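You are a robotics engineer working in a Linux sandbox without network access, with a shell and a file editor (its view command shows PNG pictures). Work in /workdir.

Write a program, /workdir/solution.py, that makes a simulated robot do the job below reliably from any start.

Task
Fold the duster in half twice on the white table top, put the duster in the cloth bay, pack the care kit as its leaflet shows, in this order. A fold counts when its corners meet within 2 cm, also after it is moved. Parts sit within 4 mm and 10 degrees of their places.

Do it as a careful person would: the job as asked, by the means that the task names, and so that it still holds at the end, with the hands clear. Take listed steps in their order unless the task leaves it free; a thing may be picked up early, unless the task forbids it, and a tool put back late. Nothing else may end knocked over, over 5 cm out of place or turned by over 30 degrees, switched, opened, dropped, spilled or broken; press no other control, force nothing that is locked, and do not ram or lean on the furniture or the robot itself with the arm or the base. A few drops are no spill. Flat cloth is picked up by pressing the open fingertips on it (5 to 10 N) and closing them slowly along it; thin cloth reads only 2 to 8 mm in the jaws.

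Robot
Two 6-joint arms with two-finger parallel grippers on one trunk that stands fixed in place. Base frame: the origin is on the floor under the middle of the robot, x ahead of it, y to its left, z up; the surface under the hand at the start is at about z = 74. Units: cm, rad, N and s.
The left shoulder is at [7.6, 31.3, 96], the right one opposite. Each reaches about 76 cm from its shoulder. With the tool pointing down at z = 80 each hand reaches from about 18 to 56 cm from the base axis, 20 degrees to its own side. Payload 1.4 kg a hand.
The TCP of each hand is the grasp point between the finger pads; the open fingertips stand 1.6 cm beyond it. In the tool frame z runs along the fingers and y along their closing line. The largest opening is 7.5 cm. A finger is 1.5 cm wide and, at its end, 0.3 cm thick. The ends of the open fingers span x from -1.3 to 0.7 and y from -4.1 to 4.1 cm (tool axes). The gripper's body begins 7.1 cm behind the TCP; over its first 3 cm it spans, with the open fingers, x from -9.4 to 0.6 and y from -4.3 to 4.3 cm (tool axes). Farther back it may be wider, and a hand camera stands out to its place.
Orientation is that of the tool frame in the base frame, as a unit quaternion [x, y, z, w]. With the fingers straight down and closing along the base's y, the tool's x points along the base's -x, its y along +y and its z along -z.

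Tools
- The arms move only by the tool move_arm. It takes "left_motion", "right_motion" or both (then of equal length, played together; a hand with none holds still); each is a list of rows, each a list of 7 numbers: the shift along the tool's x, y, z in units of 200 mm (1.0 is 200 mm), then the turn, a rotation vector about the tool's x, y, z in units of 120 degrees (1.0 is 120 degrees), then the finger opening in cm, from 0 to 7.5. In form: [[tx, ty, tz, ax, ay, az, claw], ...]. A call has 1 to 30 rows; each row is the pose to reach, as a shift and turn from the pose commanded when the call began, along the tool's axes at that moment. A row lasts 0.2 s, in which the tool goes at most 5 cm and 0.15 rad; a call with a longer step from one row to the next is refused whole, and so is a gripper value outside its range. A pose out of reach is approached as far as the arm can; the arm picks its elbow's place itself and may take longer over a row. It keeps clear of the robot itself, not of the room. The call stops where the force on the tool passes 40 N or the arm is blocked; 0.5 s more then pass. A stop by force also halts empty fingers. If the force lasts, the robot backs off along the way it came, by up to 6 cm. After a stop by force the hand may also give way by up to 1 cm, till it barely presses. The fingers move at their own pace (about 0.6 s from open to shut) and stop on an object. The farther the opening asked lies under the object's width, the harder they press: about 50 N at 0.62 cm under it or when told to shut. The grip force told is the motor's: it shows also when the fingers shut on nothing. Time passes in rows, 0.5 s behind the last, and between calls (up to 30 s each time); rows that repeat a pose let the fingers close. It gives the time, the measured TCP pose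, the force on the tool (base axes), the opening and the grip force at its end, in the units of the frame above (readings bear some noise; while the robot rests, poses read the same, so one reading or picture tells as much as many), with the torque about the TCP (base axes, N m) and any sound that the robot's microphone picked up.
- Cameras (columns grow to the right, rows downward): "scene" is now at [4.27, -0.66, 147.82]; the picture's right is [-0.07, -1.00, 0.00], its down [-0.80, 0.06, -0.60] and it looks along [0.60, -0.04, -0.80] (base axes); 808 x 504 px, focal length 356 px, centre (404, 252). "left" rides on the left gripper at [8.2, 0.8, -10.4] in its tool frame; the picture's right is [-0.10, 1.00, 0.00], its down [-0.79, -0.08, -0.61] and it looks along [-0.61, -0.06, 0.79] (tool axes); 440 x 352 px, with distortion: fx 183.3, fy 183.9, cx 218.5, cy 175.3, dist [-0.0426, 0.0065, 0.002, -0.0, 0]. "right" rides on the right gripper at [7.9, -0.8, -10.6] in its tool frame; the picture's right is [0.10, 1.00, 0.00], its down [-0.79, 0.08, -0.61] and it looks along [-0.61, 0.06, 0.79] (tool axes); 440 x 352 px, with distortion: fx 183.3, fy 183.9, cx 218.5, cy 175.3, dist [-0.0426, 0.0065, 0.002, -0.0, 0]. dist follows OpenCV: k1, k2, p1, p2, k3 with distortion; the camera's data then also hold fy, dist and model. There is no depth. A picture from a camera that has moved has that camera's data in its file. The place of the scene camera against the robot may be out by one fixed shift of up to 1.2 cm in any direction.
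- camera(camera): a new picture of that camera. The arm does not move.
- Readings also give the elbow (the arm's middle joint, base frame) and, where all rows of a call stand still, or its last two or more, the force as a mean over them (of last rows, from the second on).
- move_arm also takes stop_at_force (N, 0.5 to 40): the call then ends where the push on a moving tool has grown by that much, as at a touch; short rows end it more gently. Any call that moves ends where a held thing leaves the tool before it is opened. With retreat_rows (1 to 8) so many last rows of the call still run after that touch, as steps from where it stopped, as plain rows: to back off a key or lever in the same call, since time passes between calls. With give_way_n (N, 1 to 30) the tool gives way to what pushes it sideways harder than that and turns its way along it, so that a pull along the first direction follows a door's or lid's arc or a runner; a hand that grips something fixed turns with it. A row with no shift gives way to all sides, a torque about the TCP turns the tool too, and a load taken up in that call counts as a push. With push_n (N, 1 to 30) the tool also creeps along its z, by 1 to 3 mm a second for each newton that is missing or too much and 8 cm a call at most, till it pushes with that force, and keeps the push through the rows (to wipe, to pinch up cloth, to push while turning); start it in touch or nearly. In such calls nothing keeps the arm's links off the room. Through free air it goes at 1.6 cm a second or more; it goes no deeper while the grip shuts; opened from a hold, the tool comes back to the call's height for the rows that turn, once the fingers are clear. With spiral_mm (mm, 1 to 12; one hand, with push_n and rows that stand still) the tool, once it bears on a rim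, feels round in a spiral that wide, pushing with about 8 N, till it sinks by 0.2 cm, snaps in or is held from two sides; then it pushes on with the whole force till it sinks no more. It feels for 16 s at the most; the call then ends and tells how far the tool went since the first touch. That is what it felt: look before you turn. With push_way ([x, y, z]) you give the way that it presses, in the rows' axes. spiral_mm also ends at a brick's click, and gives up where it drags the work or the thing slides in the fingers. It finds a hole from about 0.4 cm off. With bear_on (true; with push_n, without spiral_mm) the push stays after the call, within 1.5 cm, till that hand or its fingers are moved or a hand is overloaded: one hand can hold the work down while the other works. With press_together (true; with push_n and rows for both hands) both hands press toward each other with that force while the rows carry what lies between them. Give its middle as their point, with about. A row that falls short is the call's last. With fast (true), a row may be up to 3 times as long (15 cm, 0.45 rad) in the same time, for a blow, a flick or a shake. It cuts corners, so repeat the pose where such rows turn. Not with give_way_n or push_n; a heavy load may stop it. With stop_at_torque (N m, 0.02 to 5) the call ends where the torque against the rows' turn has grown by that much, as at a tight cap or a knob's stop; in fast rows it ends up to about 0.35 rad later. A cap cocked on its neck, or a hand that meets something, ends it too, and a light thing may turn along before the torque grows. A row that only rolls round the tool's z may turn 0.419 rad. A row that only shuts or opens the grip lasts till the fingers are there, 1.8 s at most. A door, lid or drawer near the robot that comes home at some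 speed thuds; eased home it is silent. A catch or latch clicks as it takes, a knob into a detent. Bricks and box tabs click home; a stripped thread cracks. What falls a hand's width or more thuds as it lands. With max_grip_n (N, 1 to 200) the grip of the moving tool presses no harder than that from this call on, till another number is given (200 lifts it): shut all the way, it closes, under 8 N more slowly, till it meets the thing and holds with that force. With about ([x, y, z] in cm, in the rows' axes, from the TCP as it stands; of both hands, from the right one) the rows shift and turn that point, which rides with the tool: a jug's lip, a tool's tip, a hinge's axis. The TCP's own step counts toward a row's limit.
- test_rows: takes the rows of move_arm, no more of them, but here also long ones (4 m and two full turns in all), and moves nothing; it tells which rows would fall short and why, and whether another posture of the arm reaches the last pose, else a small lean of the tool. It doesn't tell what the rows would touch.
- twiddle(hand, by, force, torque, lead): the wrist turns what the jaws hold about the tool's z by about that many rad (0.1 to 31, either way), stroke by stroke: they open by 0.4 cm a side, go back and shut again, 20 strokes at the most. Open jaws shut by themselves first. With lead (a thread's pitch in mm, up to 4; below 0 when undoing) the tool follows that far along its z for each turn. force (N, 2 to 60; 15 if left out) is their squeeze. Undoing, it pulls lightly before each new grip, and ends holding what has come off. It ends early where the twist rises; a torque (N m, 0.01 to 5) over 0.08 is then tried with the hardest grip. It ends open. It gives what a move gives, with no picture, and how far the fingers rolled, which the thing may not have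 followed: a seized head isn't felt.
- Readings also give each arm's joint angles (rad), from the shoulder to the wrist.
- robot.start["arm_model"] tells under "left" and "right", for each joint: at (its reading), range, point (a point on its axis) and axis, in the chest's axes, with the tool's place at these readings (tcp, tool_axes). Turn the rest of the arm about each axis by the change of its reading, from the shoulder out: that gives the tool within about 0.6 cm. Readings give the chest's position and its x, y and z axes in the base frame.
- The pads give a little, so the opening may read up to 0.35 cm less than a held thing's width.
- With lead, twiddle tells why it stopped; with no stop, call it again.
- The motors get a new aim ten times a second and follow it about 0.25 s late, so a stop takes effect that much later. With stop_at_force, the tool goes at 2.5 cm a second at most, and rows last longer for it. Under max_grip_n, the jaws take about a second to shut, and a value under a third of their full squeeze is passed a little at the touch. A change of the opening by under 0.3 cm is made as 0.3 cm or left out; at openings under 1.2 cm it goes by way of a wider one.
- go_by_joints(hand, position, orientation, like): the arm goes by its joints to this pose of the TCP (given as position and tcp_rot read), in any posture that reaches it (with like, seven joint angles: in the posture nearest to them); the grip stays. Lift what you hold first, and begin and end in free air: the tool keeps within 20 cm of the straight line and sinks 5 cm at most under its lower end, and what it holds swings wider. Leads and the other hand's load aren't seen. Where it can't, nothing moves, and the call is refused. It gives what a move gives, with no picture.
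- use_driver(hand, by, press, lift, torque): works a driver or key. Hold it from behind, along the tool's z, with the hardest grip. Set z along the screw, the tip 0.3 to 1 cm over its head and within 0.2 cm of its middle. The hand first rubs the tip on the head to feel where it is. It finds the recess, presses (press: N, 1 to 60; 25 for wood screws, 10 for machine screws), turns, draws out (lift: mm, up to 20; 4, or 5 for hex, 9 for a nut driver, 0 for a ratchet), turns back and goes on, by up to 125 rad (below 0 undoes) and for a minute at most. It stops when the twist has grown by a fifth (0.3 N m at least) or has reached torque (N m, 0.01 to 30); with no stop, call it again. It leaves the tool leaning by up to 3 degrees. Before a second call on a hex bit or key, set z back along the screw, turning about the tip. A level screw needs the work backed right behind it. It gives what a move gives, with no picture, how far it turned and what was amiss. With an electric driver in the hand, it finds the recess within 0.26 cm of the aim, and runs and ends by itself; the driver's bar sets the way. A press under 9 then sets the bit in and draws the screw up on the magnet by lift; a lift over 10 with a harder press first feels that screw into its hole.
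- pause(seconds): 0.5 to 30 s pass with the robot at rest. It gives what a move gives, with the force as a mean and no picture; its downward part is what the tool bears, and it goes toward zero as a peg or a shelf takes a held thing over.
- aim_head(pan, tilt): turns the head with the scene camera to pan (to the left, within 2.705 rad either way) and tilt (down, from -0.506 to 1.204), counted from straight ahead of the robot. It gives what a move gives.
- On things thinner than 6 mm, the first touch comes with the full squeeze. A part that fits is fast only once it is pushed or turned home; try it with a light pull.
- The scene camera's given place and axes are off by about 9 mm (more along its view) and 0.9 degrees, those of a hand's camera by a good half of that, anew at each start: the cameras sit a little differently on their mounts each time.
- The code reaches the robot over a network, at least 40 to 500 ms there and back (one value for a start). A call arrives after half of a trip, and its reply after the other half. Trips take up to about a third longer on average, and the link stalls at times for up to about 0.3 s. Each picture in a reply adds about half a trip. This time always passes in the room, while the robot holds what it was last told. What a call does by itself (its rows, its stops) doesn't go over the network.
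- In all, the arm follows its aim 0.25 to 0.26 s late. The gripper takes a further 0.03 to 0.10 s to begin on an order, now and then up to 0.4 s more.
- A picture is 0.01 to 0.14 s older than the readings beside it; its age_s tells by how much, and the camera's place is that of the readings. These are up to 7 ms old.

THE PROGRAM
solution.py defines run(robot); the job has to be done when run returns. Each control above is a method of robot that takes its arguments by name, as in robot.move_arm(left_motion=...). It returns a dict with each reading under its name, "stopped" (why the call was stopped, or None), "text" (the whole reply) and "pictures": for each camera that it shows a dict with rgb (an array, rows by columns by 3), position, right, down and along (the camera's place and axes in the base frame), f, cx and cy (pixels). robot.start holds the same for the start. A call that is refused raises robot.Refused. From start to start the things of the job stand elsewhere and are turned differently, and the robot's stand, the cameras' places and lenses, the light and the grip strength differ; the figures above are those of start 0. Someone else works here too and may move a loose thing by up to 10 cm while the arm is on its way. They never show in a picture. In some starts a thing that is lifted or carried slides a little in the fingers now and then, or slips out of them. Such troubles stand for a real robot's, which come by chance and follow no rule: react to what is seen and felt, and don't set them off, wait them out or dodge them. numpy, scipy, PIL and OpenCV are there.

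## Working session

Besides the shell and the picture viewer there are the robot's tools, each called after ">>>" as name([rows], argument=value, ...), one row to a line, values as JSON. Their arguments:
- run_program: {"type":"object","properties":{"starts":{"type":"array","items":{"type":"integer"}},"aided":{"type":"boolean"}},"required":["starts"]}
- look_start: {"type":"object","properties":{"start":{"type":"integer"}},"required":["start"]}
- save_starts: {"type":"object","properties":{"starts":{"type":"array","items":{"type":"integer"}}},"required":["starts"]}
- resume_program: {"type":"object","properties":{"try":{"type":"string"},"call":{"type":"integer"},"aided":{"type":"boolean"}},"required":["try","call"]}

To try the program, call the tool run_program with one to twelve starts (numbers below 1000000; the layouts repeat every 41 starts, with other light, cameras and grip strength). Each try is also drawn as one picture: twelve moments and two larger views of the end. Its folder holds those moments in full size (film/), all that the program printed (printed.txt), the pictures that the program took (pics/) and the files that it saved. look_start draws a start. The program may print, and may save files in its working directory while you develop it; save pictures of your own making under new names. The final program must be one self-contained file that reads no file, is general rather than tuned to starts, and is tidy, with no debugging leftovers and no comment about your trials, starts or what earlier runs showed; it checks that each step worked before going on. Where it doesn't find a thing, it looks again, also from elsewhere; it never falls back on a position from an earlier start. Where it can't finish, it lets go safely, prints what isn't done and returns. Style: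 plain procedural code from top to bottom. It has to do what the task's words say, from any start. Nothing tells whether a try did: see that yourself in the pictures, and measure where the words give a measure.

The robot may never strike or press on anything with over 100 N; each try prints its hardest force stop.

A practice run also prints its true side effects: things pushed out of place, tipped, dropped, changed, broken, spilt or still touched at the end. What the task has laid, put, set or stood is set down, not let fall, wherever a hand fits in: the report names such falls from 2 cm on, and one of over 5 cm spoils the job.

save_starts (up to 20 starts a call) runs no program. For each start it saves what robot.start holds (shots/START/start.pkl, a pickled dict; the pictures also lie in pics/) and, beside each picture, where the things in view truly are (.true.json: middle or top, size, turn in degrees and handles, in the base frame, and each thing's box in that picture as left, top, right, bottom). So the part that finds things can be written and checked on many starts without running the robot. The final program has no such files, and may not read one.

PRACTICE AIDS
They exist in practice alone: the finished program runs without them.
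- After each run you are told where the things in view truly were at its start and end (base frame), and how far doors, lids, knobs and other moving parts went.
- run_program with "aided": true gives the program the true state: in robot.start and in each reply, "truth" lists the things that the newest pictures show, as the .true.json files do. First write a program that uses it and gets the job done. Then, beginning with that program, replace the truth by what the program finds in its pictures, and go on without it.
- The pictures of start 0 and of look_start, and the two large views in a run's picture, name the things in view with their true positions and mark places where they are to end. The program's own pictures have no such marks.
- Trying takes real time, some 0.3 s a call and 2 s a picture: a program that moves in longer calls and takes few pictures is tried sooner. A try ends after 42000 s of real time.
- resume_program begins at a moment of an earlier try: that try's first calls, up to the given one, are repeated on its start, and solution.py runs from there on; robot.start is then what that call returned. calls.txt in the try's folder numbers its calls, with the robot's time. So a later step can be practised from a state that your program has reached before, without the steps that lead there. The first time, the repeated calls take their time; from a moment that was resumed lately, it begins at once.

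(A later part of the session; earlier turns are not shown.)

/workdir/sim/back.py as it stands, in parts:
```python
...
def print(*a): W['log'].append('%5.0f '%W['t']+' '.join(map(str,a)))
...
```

View /tmp/m.png

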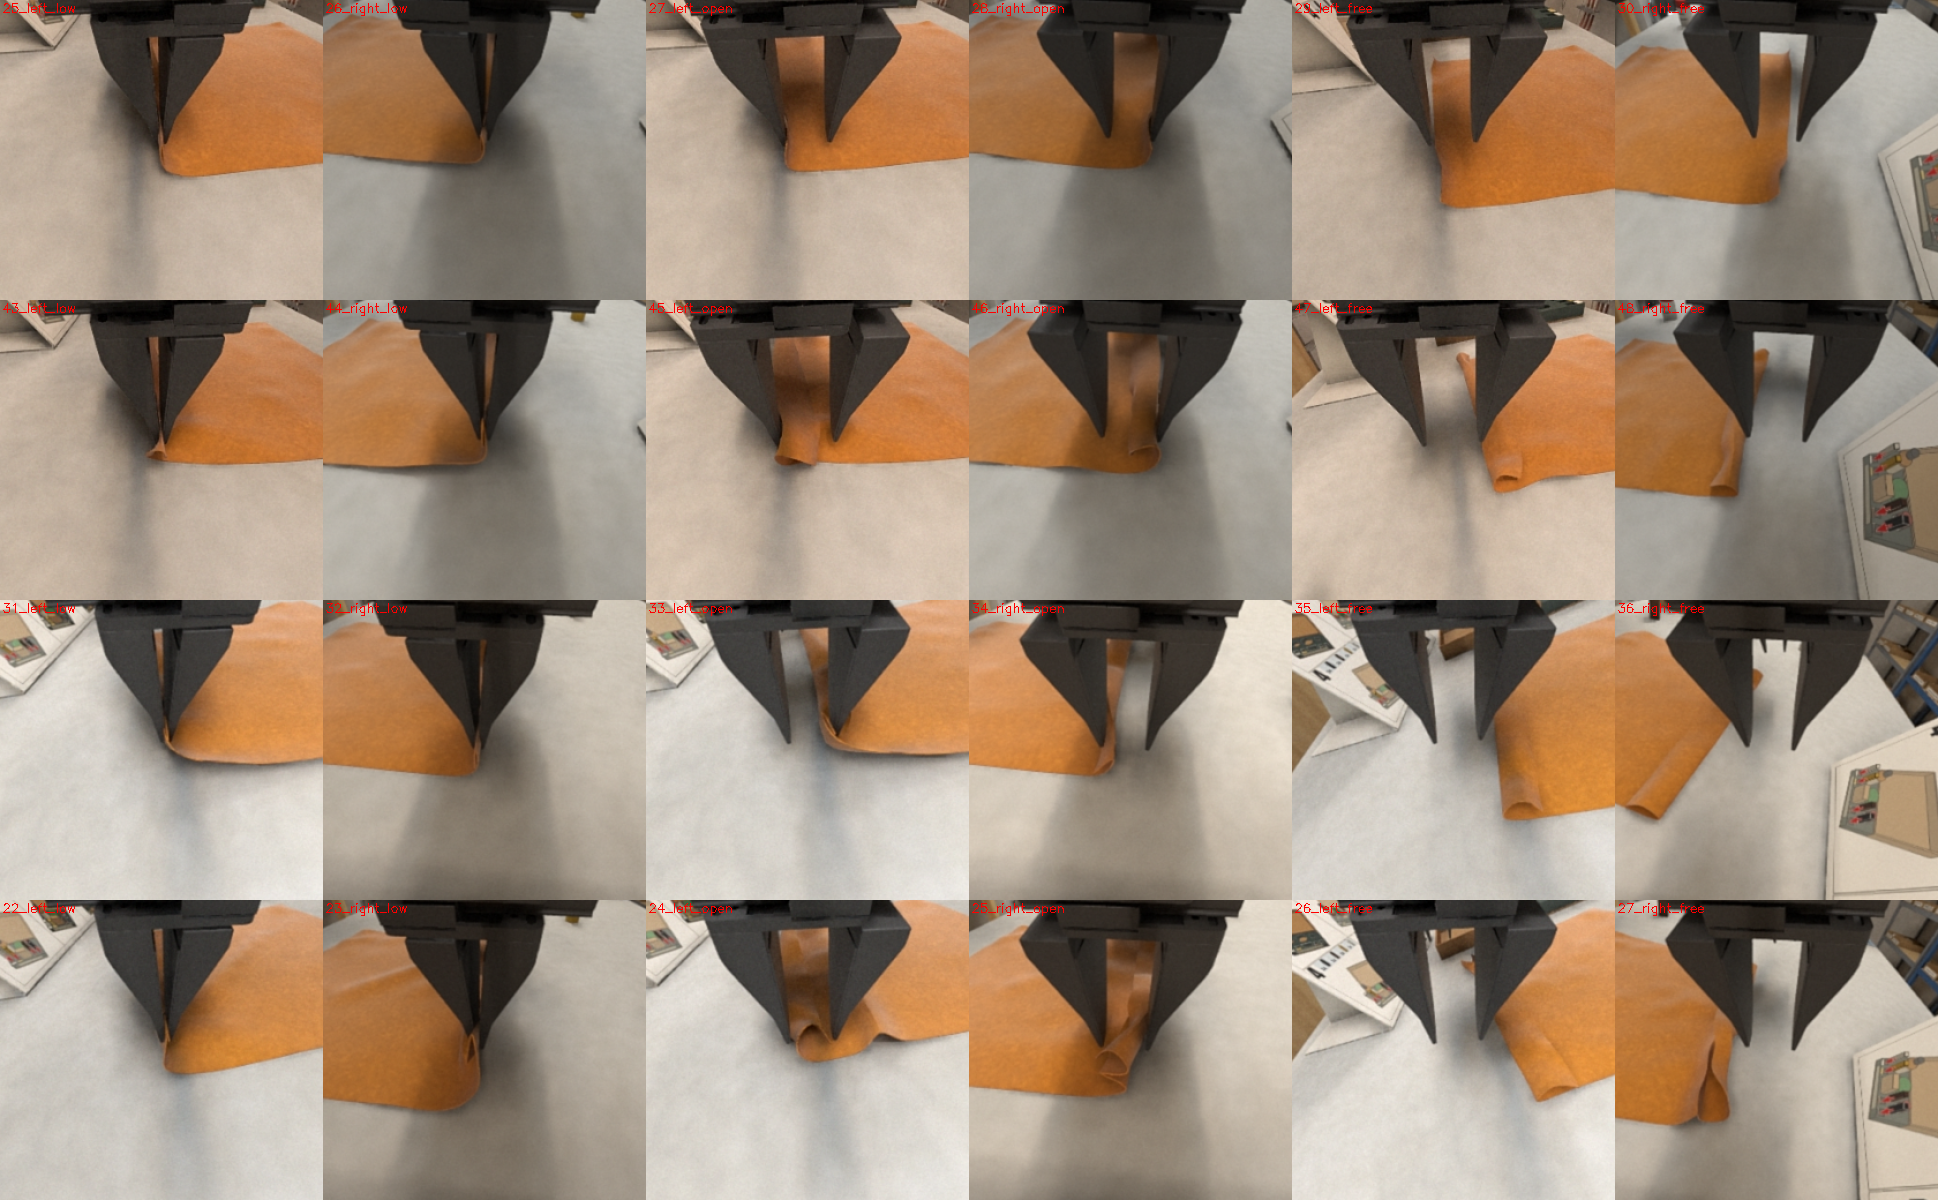

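```bash
cd /workdir; ls sim; cat dev/h0.py
```

```text
MUJOCO_LOG.TXT
back.py
cl.py
f2s.py
heaps.pkl
pol.py
pol2.py
speed.py
x1.py
x2.py
x3.py
x4.py

def press_rows(frames, force):
    down = np.mean([R.T @ -UP for _, R, _ in frames[0].values()], 0)
    return play(frames, push_n=force, push_way=[float(v) for v in unit(down)])


def turn_duster(outline):
    middle, along, length, width = rectangle_of(outline)
    goal = S["zone"] + [length / 2, 0]
    frames = []
    for share in np.linspace(0, 1, 20):
        angle = angle_of(along) + share * (-0.08 - angle_of(along))
        centre = middle + share * (goal - middle)
        frames.append({hand: (*leaning(hand, centre + side * 9 * heading(angle), 0.5,
                                       rot([-0.3 * side * share, 0, 0]) @ tool(angle + (0.47 if side < 0 else -1.38))), 0)
                       for hand, side in SIDE.items()})
    for hand in SIDE:
        S["grip"][hand] = 0
        go_over(hand, raised(frames[0][hand][:2], 4))
    for hand in SIDE: keep(look(hand), hand + '_before')
    play(rows_through([{hand: (p + UP * up, R, 0) for hand, (p, R, _) in frames[0].items()} for up in (1.5, 0.3, 0.3)], 2.0))
    print(press_rows(frames[:1] * 5 + frames + frames[-1:] * 2, 4))
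    for hand in SIDE: st(hand, 'turned'); print(tip_of(hand), placed(TIP, frames[-1][hand][:2])); watch(hand, 'turned')
    travel({hand: [raised(S["aim"][hand], 4), (S["aim"][hand][0] + [0, 10 * side, 12], S["aim"][hand][1])] for hand, side in SIDE.items()}); resync(*SIDE)
    park(*SIDE)


def grip_rows(poses, inward, openings, start, sag=0.0):
    """Rows in which the fingers move while the inner one keeps its place."""
    return [{hand: (p + at(inward * (start - opening) / 2 - sag * heading(bearing(hand, p)) * np.clip((k - 1) / 4, 0, 1), -0.04 * (k + 1)), R, float(opening))
             for hand, (p, R) in poses.items()} for k, opening in enumerate(openings)]


def scoop_end(outline, inset=2.4, depth=3.6, outside=1.4, pitch=0.62, still=1.0):
    middle, along, width, length = rectangle_of(outline)
    ahead = -left_of(along); opening = depth + outside
    poses, spots = {}, {}
    for hand, side in SIDE.items():
        corner = middle + along * side * width / 2 - ahead * length / 2
        spots[hand] = corner - along * side * inset + ahead * (depth - outside) / 2
        R = tool(angle_of(-along * side), pitch)
        poses[hand] = (at(spots[hand], TABLE_Z) - R @ TIP + UP * 0.7 * math.sin(pitch), R)
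        S["grip"][hand] = opening
        print(hand, corner, near_corner(corner), go_over(hand, raised(poses[hand], 4.0)))
    for hand in SIDE:
        view = look(hand); seen = cloth_outline(view, spots[hand], 9, CLOTH_Z + 0.15)
        shift = shift_seen(outline, seen, spots[hand]); print('shift', shift)
        keep(view, hand + "_aim", [at(q + shift, CLOTH_Z) for q in outline[::6] if norm(q - spots[hand]) < 5.5])
        poses[hand] = (poses[hand][0] + at(shift, 0), poses[hand][1])
    play(rows_through([{hand: (*raised(poses[hand], up), opening) for hand in SIDE} for up in (2.5, 1.2, 0.6)], 3.0))
    print('down', [tip_of(h) - placed(TIP, poses[h]) for h in SIDE])
    here = {hand: S["aim"][hand] for hand in SIDE}
    print(press_rows(grip_rows(here, ahead * still, [opening] * 5 + list(np.arange(opening - 0.4, 0.5, -0.4)) + [0] * 2, opening, 0.7), 6))
    for hand in SIDE: st(hand, 'shut'); print(tip_of(hand) - placed(TIP, poses[hand])); watch(hand, 'shut')
    travel({hand: [raised(S["aim"][hand], 4.0)] * 2 for hand in SIDE}, 2.0); resync(*SIDE)
    for hand in SIDE: watch(hand, 'up')
    return ahead


def fold_away(outline, inset=2.4, depth=3.6, pitch=0.62):
    middle, along, width, length = rectangle_of(outline)
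    ahead = -left_of(along)
    corners = {hand: middle + along * side * (width / 2 - 0.3) + ahead * (length / 2 - 0.3) for hand, side in SIDE.items()}
    shifts = {hand: np.zeros(2) for hand in SIDE}
    for stations in ([(22, 5), (18, 9), (12, 11), (8, 8.5)], [(5, 5.8), (2.5, 3.6)], [(0.8, 2.4), (0, 1.8)]):
        carry_cloth({hand: [holding(hand, corners[hand] + shifts[hand] - along * side * inset - ahead * (depth + rest), height,
                                    angle_of(-along * side), pitch, ahead) for rest, height in stations] for hand, side in SIDE.items()}, 2.0)
        for hand in SIDE:
            view = look(hand); seen = cloth_outline(view, corners[hand], 9, CLOTH_Z + 0.1)
            if seen is not None and stations[-1][0]:
                shifts[hand] = shift_seen(outline, seen, corners[hand] + ahead * 2.5)
            print("over", hand, corners[hand], shifts[hand], near_corner(corners[hand] + shifts[hand]), "tip", tip_of(hand), tr())
            keep(view, hand + "_over", [at(corners[hand] + shifts[hand], CLOTH_Z)])
    return ahead


def spread_release(inward, opening=4.5, force=3):
    here = {hand: raised(S["aim"][hand], -0.7) for hand in SIDE}
    print(press_rows(grip_rows(here, inward, [0] * 4 + list(np.arange(0.6, opening, 0.5)) + [opening] * 2, 0), force))
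    for hand in SIDE: st(hand, 'open'); watch(hand, 'open')
    travel({hand: [raised(S["aim"][hand], 6.0)] for hand in SIDE}, 2.0); resync(*SIDE)
    for hand in SIDE: watch(hand, 'free')


def leaning(hand, spot, height, R):
    tip, axis = at(spot, TABLE_Z + height), at(left_of(heading(bearing(hand, spot))), 0)
    for lean in np.arange(0, 1.2, 0.04):
        leant = rot(-lean * axis) @ R
        if margin(hand, tip - leant @ TIP, leant) > 0.1:
            break
    return tip - leant @ TIP, leant


def sweep_release(out, low=1.2, opening=2.4, reach=5.5):
    """Opens with the inner finger still, then sweeps it outwards over the hem."""
    start = {hand: (S["aim"][hand][0] + UP * (TABLE_Z + low - tip_of(hand)[2]), S["aim"][hand][1]) for hand in SIDE}
    steps = [(0, 0, 0), (0, 0, 0), (0.3, 0, 0.7), (0.6, 0, 1.3), (0.9, 0, 1.9), (opening / 2, 0, opening), (opening / 2, 0, opening)]
    steps += [(opening / 2 + x, 0, opening) for x in np.arange(0.6, reach, 0.6)]
    play([{hand: (p + at(out * x, up), R, w) for hand, (p, R) in start.items()} for x, up, w in steps])
    for hand in SIDE: st(hand, 'open'); watch(hand, 'open')
    travel({hand: [raised(S["aim"][hand], 6.0)] for hand in SIDE}, 2.0); resync(*SIDE)
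    for hand in SIDE: watch(hand, 'free')


def to_bay(outline, depth=4.8, outside=1.2, lateral=0.0, t=0.2, still=1.0, force=8, high=9.0):
    hand = "right"
    middle, along, width, length = rectangle_of(outline)
    ahead = -left_of(along); opening = depth + outside
    spot = middle - along * (width / 2 - 0.3 - (depth - outside) / 2) + ahead * lateral
    pose = pinching(hand, spot, [angle_of(ahead)], 0.1)
    pitch = math.asin(pose[1][:2, 2] @ ahead)
    S["grip"][hand] = opening
    go_over(hand, raised(pose, 5.0))
    view = look(hand); seen = cloth_outline(view, spot, 9, CLOTH_Z + 0.4)
    shift = shift_seen(outline, seen, spot); print('shift', shift)
    keep(view, hand + "_aim", [at(q + shift, CLOTH_Z + 0.4) for q in outline[::6] if norm(q - spot) < 5.5])
    R = pose[1] @ rot([-t / opening, 0, 0])
    pose = (placed(TIP, pose) + at(along * (shift @ along), 0) - R @ TIP, R)
    play(rows_through([{hand: (*raised(pose, up), opening)} for up in (3.0, 1.6, 1.0)], 3.0))
    print(press_rows(grip_rows({hand: S["aim"][hand]}, along * still, [opening] * 5 + list(np.arange(opening - 0.4, 0.5, -0.4)) + [0] * 2, opening, 0.7), force))
    st(hand, 'shut'); watch(hand, 'shut')
    here = tip_of(hand)[:2]
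    travel({hand: [raised(S["aim"][hand], 4.0)] * 2}, 2.0); resync(hand); watch(hand, 'up')
    centre, ahead = placed(np.array([BAY_X - 0.7, 0, 0]), S["caddy"])[:2], S["caddy"][1][:2, 0]
    along, yaw = left_of(ahead), angle_of(ahead)
    way = lambda stations: {hand: [holding(hand, centre + along * y + ahead * lateral, h, yaw, pitch, ahead) for y, h in stations]}
    carry_cloth(way([(min((here - centre) @ along - 3, 22), 4), (16, high - 1), (12, high)]), 1.5); watch(hand, 'before')
    carry_cloth(way([(7, high - 1), (3, 5.2)]), 1.2); watch(hand, 'wall')
    carry_cloth(way([(0, 3.2), (-4, 2.0)]), 1.2); watch(hand, 'in')
    p, R = S["aim"][hand]
    play([{hand: (p - at(along * w / 2, 0), R, w)} for w in (0.6, 1.2, 1.8, 2.4, 3.0, 3.6, 3.6)])
    travel({hand: [raised(S["aim"][hand], 7.0)]}, 2.0); watch(hand, 'free')
    print('BAY', pairs(ahead))
```

```bash
cd /workdir; for r in runs/0[2-4][0-9]_start*; do n=$(grep -cE "half|fold|quarter" $r/log.txt 2>/dev/null); [ "${n:-0}" -gt 0 ] && echo -n "$r:$n "; done; echo; sed -n 1,80p sim/*.c 2>/dev/null | head -120; python -c "import mujoco" 
```

```text
runs/026_start21:2 runs/026_start3:2 runs/027_start21:2 runs/028_start21:2 runs/030_start21:2 runs/031_start21:2 runs/032_start21:3 runs/039_start21:1 runs/040_start21:1 runs/041_start21:1 runs/043_start21:1 runs/044_start21:3 runs/046_start21:2 runs/047_start21:2 runs/048_start21:1 runs/049_start21:3 
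```

```bash
cd /workdir; for r in 039 040 041 047 049; do echo == $r; tail -n 7 runs/${r}_start21/log.txt | cut -c1-260; done; cat sim/cl.py; cat sim/speed.py; python -c "import mujoco; print(mujoco.__version__)"
```

```text
== 039
 585.7 crease_static_shut ([[31.2, -23.6, 74.2], [34.2, -21.3, 74.3], [31.6, -24.9, 74.1], [30.3, -22.8, 74.2]], 0.21, 76.7) [3.8, 4.4, 2.5, 1.2, 1.4, 4.2] 1.41 tip [ 37.82 -13.58  74.26]
 588.4 crease_static_up ([[30.4, -23.5, 74.2], [33.5, -21.4, 74.3], [30.5, -25.0, 74.1], [29.6, -22.8, 74.2]], 0.2, 80.9) [3.7, 4.7, 2.4, 1.1, 1.5, 4.1] 1.39 tip [ 37.31 -14.58  78.76]
 591.5 crease_static_hang ([[31.0, -17.8, 79.2], [31.7, -18.1, 78.7], [30.6, -19.3, 78.2], [31.2, -17.4, 77.2]], 0.08, 91.7) [0.9, 1.7, 2.2, 2.0, 1.8, 1.7] 1.39 tip [ 37.51 -18.69  89.55]
 597.1 crease_static_laid ([[31.2, -16.9, 74.6], [32.0, -20.9, 74.1], [30.8, -21.7, 74.3], [31.2, -18.5, 74.3]], 0.22, 78.3) [4.1, 1.5, 3.2, 1.6, 4.8, 2.5] 1.39 tip [37.35 -9.31 76.11]
 600.6 crease_static_free ([[31.1, -13.9, 74.5], [32.4, -17.6, 74.5], [31.2, -18.2, 74.9], [31.4, -16.2, 74.2]], 0.25, 77.4) [3.9, 1.4, 2.1, 2.3, 4.3, 1.7] 2.16 tip [37.11 -4.92 82.59]
 600.6 ('in frame', [[-0.4, 2.6, 0.5], [0.9, -1.1, 0.5], [-0.3, -1.7, 0.9], [-0.1, 0.3, 0.2]])
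 605.7 top 9 end ([[31.1, -13.9, 74.5], [32.4, -17.6, 74.5], [31.2, -18.2, 74.9], [31.4, -16.2, 74.2]], 0.25, 77.4) area 203 [3.9, 1.4, 2.1, 2.3, 4.3, 1.7]
== 040
 585.5 crease_sym_shut ([[31.1, -22.7, 74.2], [34.1, -20.3, 74.3], [31.5, -23.9, 74.1], [30.2, -22.2, 74.2]], 0.22, 76.5) [3.8, 4.4, 2.1, 1.0, 1.3, 4.3] 1.38 tip [ 37.66 -11.6   74.28]
 588.1 crease_sym_up ([[30.6, -20.4, 74.2], [33.7, -18.2, 74.3], [30.6, -21.9, 74.1], [29.7, -20.0, 74.2]], 0.2, 80.6) [3.8, 4.8, 2.1, 1.0, 1.5, 4.4] 1.34 tip [ 37.4  -11.54  78.75]
 591.2 crease_sym_hang ([[31.6, -14.9, 78.5], [32.7, -15.1, 77.6], [31.0, -17.3, 77.7], [32.0, -14.4, 76.2]], 0.1, 91.4) [1.4, 2.8, 3.4, 2.4, 2.6, 1.7] 1.34 tip [ 37.47 -15.7   89.6 ]
 596.7 crease_sym_laid ([[31.5, -14.8, 75.6], [33.8, -14.9, 74.1], [30.8, -18.2, 74.1], [31.9, -14.4, 74.6]], 0.21, 77.8) [2.7, 4.5, 4.0, 1.1, 3.8, 2.0] 1.34 tip [37.11 -6.39 75.92]
 600.3 crease_sym_free ([[31.0, -11.5, 75.3], [32.2, -14.2, 74.1], [30.5, -15.0, 74.7], [31.7, -11.2, 74.7]], 0.24, 76.6) [3.2, 2.0, 4.0, 1.0, 3.6, 3.1] 2.21 tip [36.91 -1.89 82.34]
 600.3 ('in frame', [[-0.4, 1.5, 1.3], [0.9, -1.2, 0.1], [-0.9, -2.0, 0.7], [0.3, 1.8, 0.7]])
 605.5 top 9 end ([[31.0, -11.5, 75.3], [32.2, -14.2, 74.1], [30.5, -15.0, 74.7], [31.7, -11.2, 74.7]], 0.24, 76.6) area 201 [3.2, 2.0, 4.0, 1.0, 3.6, 3.1]
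== 041
 588.6 far_static_shut ([[32.2, -24.7, 74.2], [35.2, -22.4, 74.3], [32.3, -26.1, 74.1], [31.3, -24.0, 74.2]], 0.21, 77.6) [3.8, 4.7, 2.3, 1.1, 1.4, 4.2] 0.4 tip [ 41.92 -17.3   74.31]
 591.3 far_static_up ([[32.4, -24.6, 74.1], [35.3, -22.2, 74.3], [32.5, -26.5, 74.1], [31.8, -23.9, 74.1]], 0.19, 81.4) [3.8, 5.1, 2.7, 0.9, 1.9, 3.9] 0.38 tip [ 40.55 -17.64  78.67]
 594.4 far_static_hang ([[35.4, -23.0, 78.2], [35.6, -23.8, 79.6], [35.2, -25.8, 80.3], [37.4, -19.9, 76.4]], 0.11, 92.2) [1.6, 2.2, 7.4, 4.1, 3.5, 5.4] 0.38 tip [ 36.35 -17.8   89.45]
 599.8 far_static_laid ([[35.9, -23.6, 74.2], [37.7, -22.4, 74.1], [35.9, -25.7, 74.5], [36.9, -21.1, 74.0]], 0.21, 78.9) [2.2, 3.8, 4.7, 2.7, 2.1, 1.5] 0.38 tip [ 45.61 -17.2   75.85]
 603.3 far_static_free ([[35.9, -23.6, 74.2], [37.6, -22.5, 74.1], [35.7, -25.5, 74.4], [36.8, -21.1, 74.0]], 0.27, 76.5) [2.0, 3.6, 4.6, 2.7, 1.9, 1.6] 2.18 tip [ 50.01 -17.16  82.18]
 603.3 ('in frame', [[-0.6, -0.4, 0.2], [1.1, 0.7, 0.1], [-0.8, -2.3, 0.4], [0.3, 2.1, 0.0]])
 610.6 top 9 end ([[35.9, -23.6, 74.2], [37.6, -22.5, 74.1], [35.7, -25.5, 74.4], [36.8, -21.1, 74.0]], 0.27, 76.5) area 213 [2.0, 3.6, 4.6, 2.7, 1.9, 1.6]
== 047
 619.8 open right p [ 55.93 -13.64  76.47] aim [ 55.98 -13.41  76.01] F [-4.9, -0.6, -0.4] T [-0.01, -0.03, -0.01] gap 2.37 0.1 None
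 619.8 open ([[56.1, -14.0, 75.4], [56.7, -13.9, 74.1], [56.9, -13.8, 74.3], [56.9, -13.4, 75.0]], 0.27, 76.1) [1.4, 0.3, 0.8, 1.1, 1.4, 1.0] 2.37 tip [ 55.96 -12.72  75.16]
 623.0 free ([[55.8, -14.2, 75.7], [56.7, -13.8, 74.1], [56.9, -13.8, 74.3], [56.8, -13.4, 75.1]], 0.27, 76.2) [1.9, 0.3, 0.9, 1.4, 1.8, 1.1] 2.38 tip [56.35 -1.82 80.1 ]
 623.0 free ([[55.8, -14.2, 75.7], [56.7, -13.8, 74.1], [56.9, -13.8, 74.3], [56.8, -13.4, 75.1]], 0.27, 76.2) [1.9, 0.3, 0.9, 1.4, 1.8, 1.1] 2.37 tip [ 55.92 -12.76  80.53]
 633.5 top 5 quarter ([[55.8, -14.2, 75.7], [56.7, -13.8, 74.1], [56.9, -13.8, 74.3], [56.8, -13.4, 75.1]], 0.27, 76.2) area 218 [1.9, 0.3, 0.9, 1.4, 1.8, 1.1]
 633.5 (array([48.29, -8.78]), array([-0.27,  0.96]), 15.081304550170898, 15.322286605834961) ('in frame', [[-0.7, -0.4, 1.7], [0.1, 0.0, 0.1], [0.3, 0.0, 0.3], [0.2, 0.4, 1.1]])
 635.8 MARK quarter
== 049
 653.0 up ([[51.5, 0.3, 74.1], [51.5, -6.1, 75.8], [53.5, -0.5, 74.3], [51.9, 0.0, 74.1]], 0.26, 77.9) [6.6, 6.1, 1.7, 0.5, 2.2, 6.3] 0.22 tip [ 52.   -11.95  75.  ]
 658.6 before ([[46.4, -23.8, 74.1], [49.1, -32.8, 76.6], [54.8, -30.1, 74.1], [46.9, -24.0, 74.1]], 0.2, 85.9) [9.7, 6.8, 10.0, 0.5, 10.5, 9.4] 0.22 tip [ 48.95 -36.61  83.26]
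 662.3 wall ([[44.9, -27.8, 74.1], [48.8, -37.7, 78.9], [55.2, -34.6, 75.3], [45.4, -28.0, 74.1]], 0.28, 81.9) [11.7, 8.0, 11.9, 0.5, 12.4, 11.3] 0.22 tip [ 48.78 -45.3   79.65]
 665.5 in ([[44.9, -35.0, 79.2], [49.1, -45.0, 75.9], [55.4, -40.9, 74.9], [45.2, -35.5, 79.1]], 0.29, 79.3) [11.3, 7.6, 12.3, 0.6, 12.8, 10.8] 0.22 tip [ 49.21 -52.45  76.28]
 670.5 free ([[44.9, -35.0, 79.1], [49.1, -45.0, 75.9], [55.5, -41.0, 75.0], [45.2, -35.5, 79.0]], 0.3, 79.3) [11.3, 7.6, 12.3, 0.6, 12.9, 10.7] 3.62 tip [ 48.84 -54.24  82.44]
 670.5 BAY ('in frame', [[-3.8, 4.1, 5.1], [0.4, -5.9, 1.9], [6.8, -1.9, 1.0], [-3.5, 3.6, 5.0]])
 675.1 top 31 bay ([[44.9, -35.0, 79.1], [49.1, -45.0, 75.9], [55.5, -41.0, 75.0], [45.2, -35.5, 79.0]], 0.3, 79.3) area False [11.3, 7.6, 12.3, 0.6, 12.9, 10.7]
"""Own small cloth model (pinned vertices instead of fingers), cm outside."""
import mujoco, numpy as np, cv2, math, time
from scipy.spatial.transform import Rotation as Ro
mujoco.set_mju_user_warning(lambda s: None)
N=17; L=28.5; H=L/(N-1)
IJ=np.array([(i,j) for i in range(N) for j in range(N)]); MAT=IJ*H-L/2
def tris(i0=0,i1=N-1,j0=0,j1=N-1):
    T=[]
    for i in range(i0,i1):
        for j in range(j0,j1):
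            a,b,c,e=i*N+j,(i+1)*N+j,(i+1)*N+j+1,i*N+j+1
            T+=[(a,b,c),(a,c,e)] if not ALT or (i+j)%2==0 else [(a,b,e),(b,c,e)]
    return np.array(T)
ALT=False
CORN=[0,(N-1)*N,N*N-1,N-1]
def build(young=3e4,dt=0.004,mu=0.6,mut=0.4,damp=1.5,imp=0.95,r=0.001):
    m0=0.02/N/N
    bodies=''.join(f'<body name="v{k}" pos="{x/100} {y/100} 0"><joint type="slide" axis="1 0 0"/><joint type="slide" axis="0 1 0"/><joint type="slide" axis="0 0 1"/><inertial pos="0 0 0" mass="{m0}" diaginertia="1e-9 1e-9 1e-9"/></body>' for k,(x,y) in enumerate(MAT))
    def flex(name,T,inner):
        ids,loc=np.unique(T,return_inverse=True)
        return f'<flex name="{name}" dim="2" radius="{r}" body="{" ".join("v%d"%i for i in ids)}" vertex="{"0 0 0 "*len(ids)}" element="{" ".join(map(str,loc.ravel()))}">{inner}</flex>'
    fl=flex('c',tris(),f'<contact contype="0" conaffinity="0" selfcollide="none" internal="false"/><elasticity young="{young}" poisson="0" thickness="0.001" elastic2d="bend"/>')
    for k,(a,b) in enumerate([(0,0),(0,8),(8,0),(8,8)]):
        fl+=flex(f'p{k}',tris(a,a+8,b,b+8),f'<contact selfcollide="auto" internal="false" condim="3" friction="{mu}" solref="0.01 1" solimp="0.9 0.95 0.001"/>')
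    eq=''.join(f'<connect body1="v{k}" anchor="0 0 0" active="false" solref="0.008 1" solimp="0.99 0.99 0.001"/>' for k in range(N*N))
    x=f'''<mujoco><option timestep="{dt}" integrator="Euler" solver="CG" iterations="30" tolerance="1e-7" jacobian="sparse"/><size memory="300M"/>
<worldbody><geom type="plane" size="2 2 .1" friction="{mut}" priority="1" solref="0.01 1"/>{bodies}</worldbody><deformable>{fl}</deformable>
<equality>{eq}<flex flex="c" solref="{2*dt} 1" solimp="{imp} {imp} 0.001"/></equality></mujoco>'''
    m=mujoco.MjModel.from_xml_string(x); m.dof_damping[:]=damp*m0
    return m
def tool(yaw=0,pitch=0,roll=0): return Ro.from_euler('ZYX',[yaw,-pitch,roll]).as_matrix()   # x heading, y closing, z up
class Sim:
    def __init__(s,**kw): s.m=build(**kw); s.d=mujoco.MjData(s.m); s.h={}; s.set(np.c_[MAT,np.full(N*N,.1)])
    def set(s,X):
        mujoco.mj_resetData(s.m,s.d); s.d.qpos[:]=((X-np.c_[MAT,np.zeros(N*N)])/100).ravel(); s.h={}
    @property
    def X(s): return s.d.qpos.reshape(-1,3)*100+np.c_[MAT,np.zeros(N*N)]
    def apply(s):
        s.d.eq_active[:N*N]=0
        for g in s.h.values():
            s.d.eq_active[g['ids']]=1; s.m.eq_data[g['ids'],3:6]=(g['p']+g['loc']@tool(*g['a']).T)/100
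    def wait(s,t):
        s.apply(); mujoco.mj_step(s.m,s.d,max(1,int(round(t/s.m.opt.timestep))))
        if not np.abs(s.d.qvel).max()<30: raise RuntimeError('blown')
    def grip(s,hand,spot,yaw,w=5.4,all_layers=False):
        X=s.X; p=np.array([*spot,0.]); Q=(X-p)@tool(yaw)
        near=(np.abs(Q[:,0])<1.05)&(np.abs(Q[:,1])<w/2+.5)
        if not near.any(): return False
        if not all_layers:
            k=np.nonzero(near)[0]; seed=k[np.argmax(Q[k,2]-0.25*np.abs(Q[k,1]))]
            near&=np.linalg.norm(MAT-MAT[seed],axis=1)<w/2+1.6
        ids=np.nonzero(near)[0]; q=Q[ids]; mid=(q[:,1].max()+q[:,1].min())/2; mid=q[np.argmin(np.abs(q[:,1]-mid)),1]
        u=q[:,1]-mid; half=np.abs(u).max()
        g=s.h[hand]=dict(ids=ids,p=p,a=np.array([yaw,0.,0.]),loc=q)
        for th in np.linspace(0,1.45,40):
            f=th/1.45; g['loc']=np.c_[q[:,0],mid*(1-f)+u*np.cos(th),q[:,2]*(1-f)+.15*f+(half-np.abs(u))*np.sin(th)]; s.wait(.016)
        return True
    def move(s,ways,v=15.,hook=None):
        """ways: hand -> list of (x,y,z,yaw[,pitch[,roll]])"""
        for goals in zip(*ways.values()):
            G={h:np.r_[g,np.zeros(6-len(g))] for h,g in zip(ways,goals)}; A={h:np.r_[s.h[h]['p'],s.h[h]['a']] for h in ways}
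            T=max(max(np.linalg.norm((G[h]-A[h])[:3])/v,np.abs(G[h]-A[h])[3:].max()/(v/12)) for h in ways); n=max(1,int(T/.008))
            for k in range(1,n+1):
                for h in ways: c=A[h]+(G[h]-A[h])*k/n; s.h[h]['p'],s.h[h]['a']=c[:3],c[3:]
                s.wait(.008)
            if hook: hook()
    def drop(s,*hands):
        for h in hands or list(s.h): s.h.pop(h)
        s.wait(.6)
T=tris()
def mask(X,k=4):
    lo=X[:,:2].min(0)-2; P=((X[:,:2]-lo)*k*16).astype(np.int32); im=np.zeros((int(np.ptp(X[:,1])*k)+4*k,int(np.ptp(X[:,0])*k)+4*k),np.uint8)
    for t in P[T]: cv2.fillConvexPoly(im,t,1,8,4)
    return im,lo
def opened(X): return mask(X)[0].sum()/16/(L+.25)**2
def draw(X,view='top',k=3.5,size=170,tag='',marks=()):
    A={'top':[[0,-1,0],[-1,0,0],[0,0,1]],'front':[[0,-1,0],[0,0,-1],[-1,0,0]],'side':[[1,0,0],[0,0,-1],[0,-1,0]]}[view]
    Q=X@np.array(A,float).T; c=(Q.max(0)+Q.min(0))/2; Q=Q-c; im=np.full((size,size,3),225,np.uint8); P=Q[:,:2]*k+size/2
    n=np.cross(Q[T[:,1]]-Q[T[:,0]],Q[T[:,2]]-Q[T[:,0]]); n/=np.linalg.norm(n,axis=1,keepdims=True)
    for t in np.argsort(Q[T][:,:,2].mean(1)):
        sh=.45+.55*abs(n[t]@[.3,.3,.9]); col=np.array((40,130,235) if n[t,2]<0 else (200,150,70))*sh
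        cv2.fillConvexPoly(im,(P[T[t]]*16).astype(np.int32),col.tolist(),8,4)
    for i,c_ in enumerate(CORN): cv2.putText(im,str(i),(int(P[c_,0])-4,int(P[c_,1])+4),0,.4,(0,0,0),1)
    for q in marks:
        u=((np.array([q[0],q[1],q[2] if len(q)>2 else 0.])@np.array(A,float).T-c)[:2]*k+size/2).astype(int); cv2.drawMarker(im,tuple(map(int,u)),(0,140,0),0,7,1)
    cv2.putText(im,tag,(2,11),0,.38,(0,0,200),1); im[-1]=im[:,-1]=0
    return im
def sheet(rows,f='/tmp/m.png'):
    R=[np.hstack(r) for r in rows]; W=max(r.shape[1] for r in R); cv2.imwrite(f,np.vstack([np.pad(r,((0,0),(0,W-r.shape[1]),(0,0))) for r in R]))
import mujoco, numpy as np, time, sys
def xml(n=17, dt=0.004, young=2e4, selfc='auto', it=50, solver='CG', r=0.001, tc=0.01, imp="0.9 0.95 0.001", integ='implicitfast', damp=1e-4):
    return f'''<mujoco><option timestep="{dt}" integrator="{integ}" solver="{solver}" iterations="{it}" tolerance="1e-7" jacobian="sparse"/>
<size memory="200M"/>
<worldbody><geom type="plane" size="2 2 .1" friction="0.4"/>
<flexcomp name="c" type="grid" count="{n} {n} 1" spacing="{0.285/(n-1)} {0.285/(n-1)} 0.01" pos="0 0 0.15" euler="70 20 10" radius="{r}" dim="2" mass="0.02">
<edge equality="true" solref="{2*dt} 1" solimp="0.95 0.99 0.001"/>
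<elasticity young="{young}" poisson="0" thickness="0.001" elastic2d="bend"/>
<contact selfcollide="{selfc}" internal="false" condim="3" friction="0.4" solref="{tc} 1" solimp="{imp}"/>
</flexcomp></worldbody></mujoco>''', damp
for kw in (dict(), dict(integ='Euler'), dict(r=0.002), dict(solver='Newton',it=10), dict(dt=0.002,tc=0.005), dict(damp=4e-4)):
    x,damp=xml(**kw); m=mujoco.MjModel.from_xml_string(x); m.dof_damping[:]=damp; d=mujoco.MjData(m)
    t=time.time(); mx=0
    for k in range(int(1.2/m.opt.timestep)):
        mujoco.mj_step(m,d); mx=max(mx,d.ncon)
        if time.time()-t>15 or np.abs(d.qvel).max()>30: break
    print(kw,'x real %.2f'%((time.time()-t)/d.time),'ncon',mx,'z',d.flexvert_xpos[:,2].max().round(3),d.time,np.abs(d.qvel).max().round(2),flush=True)
3.10.0
```

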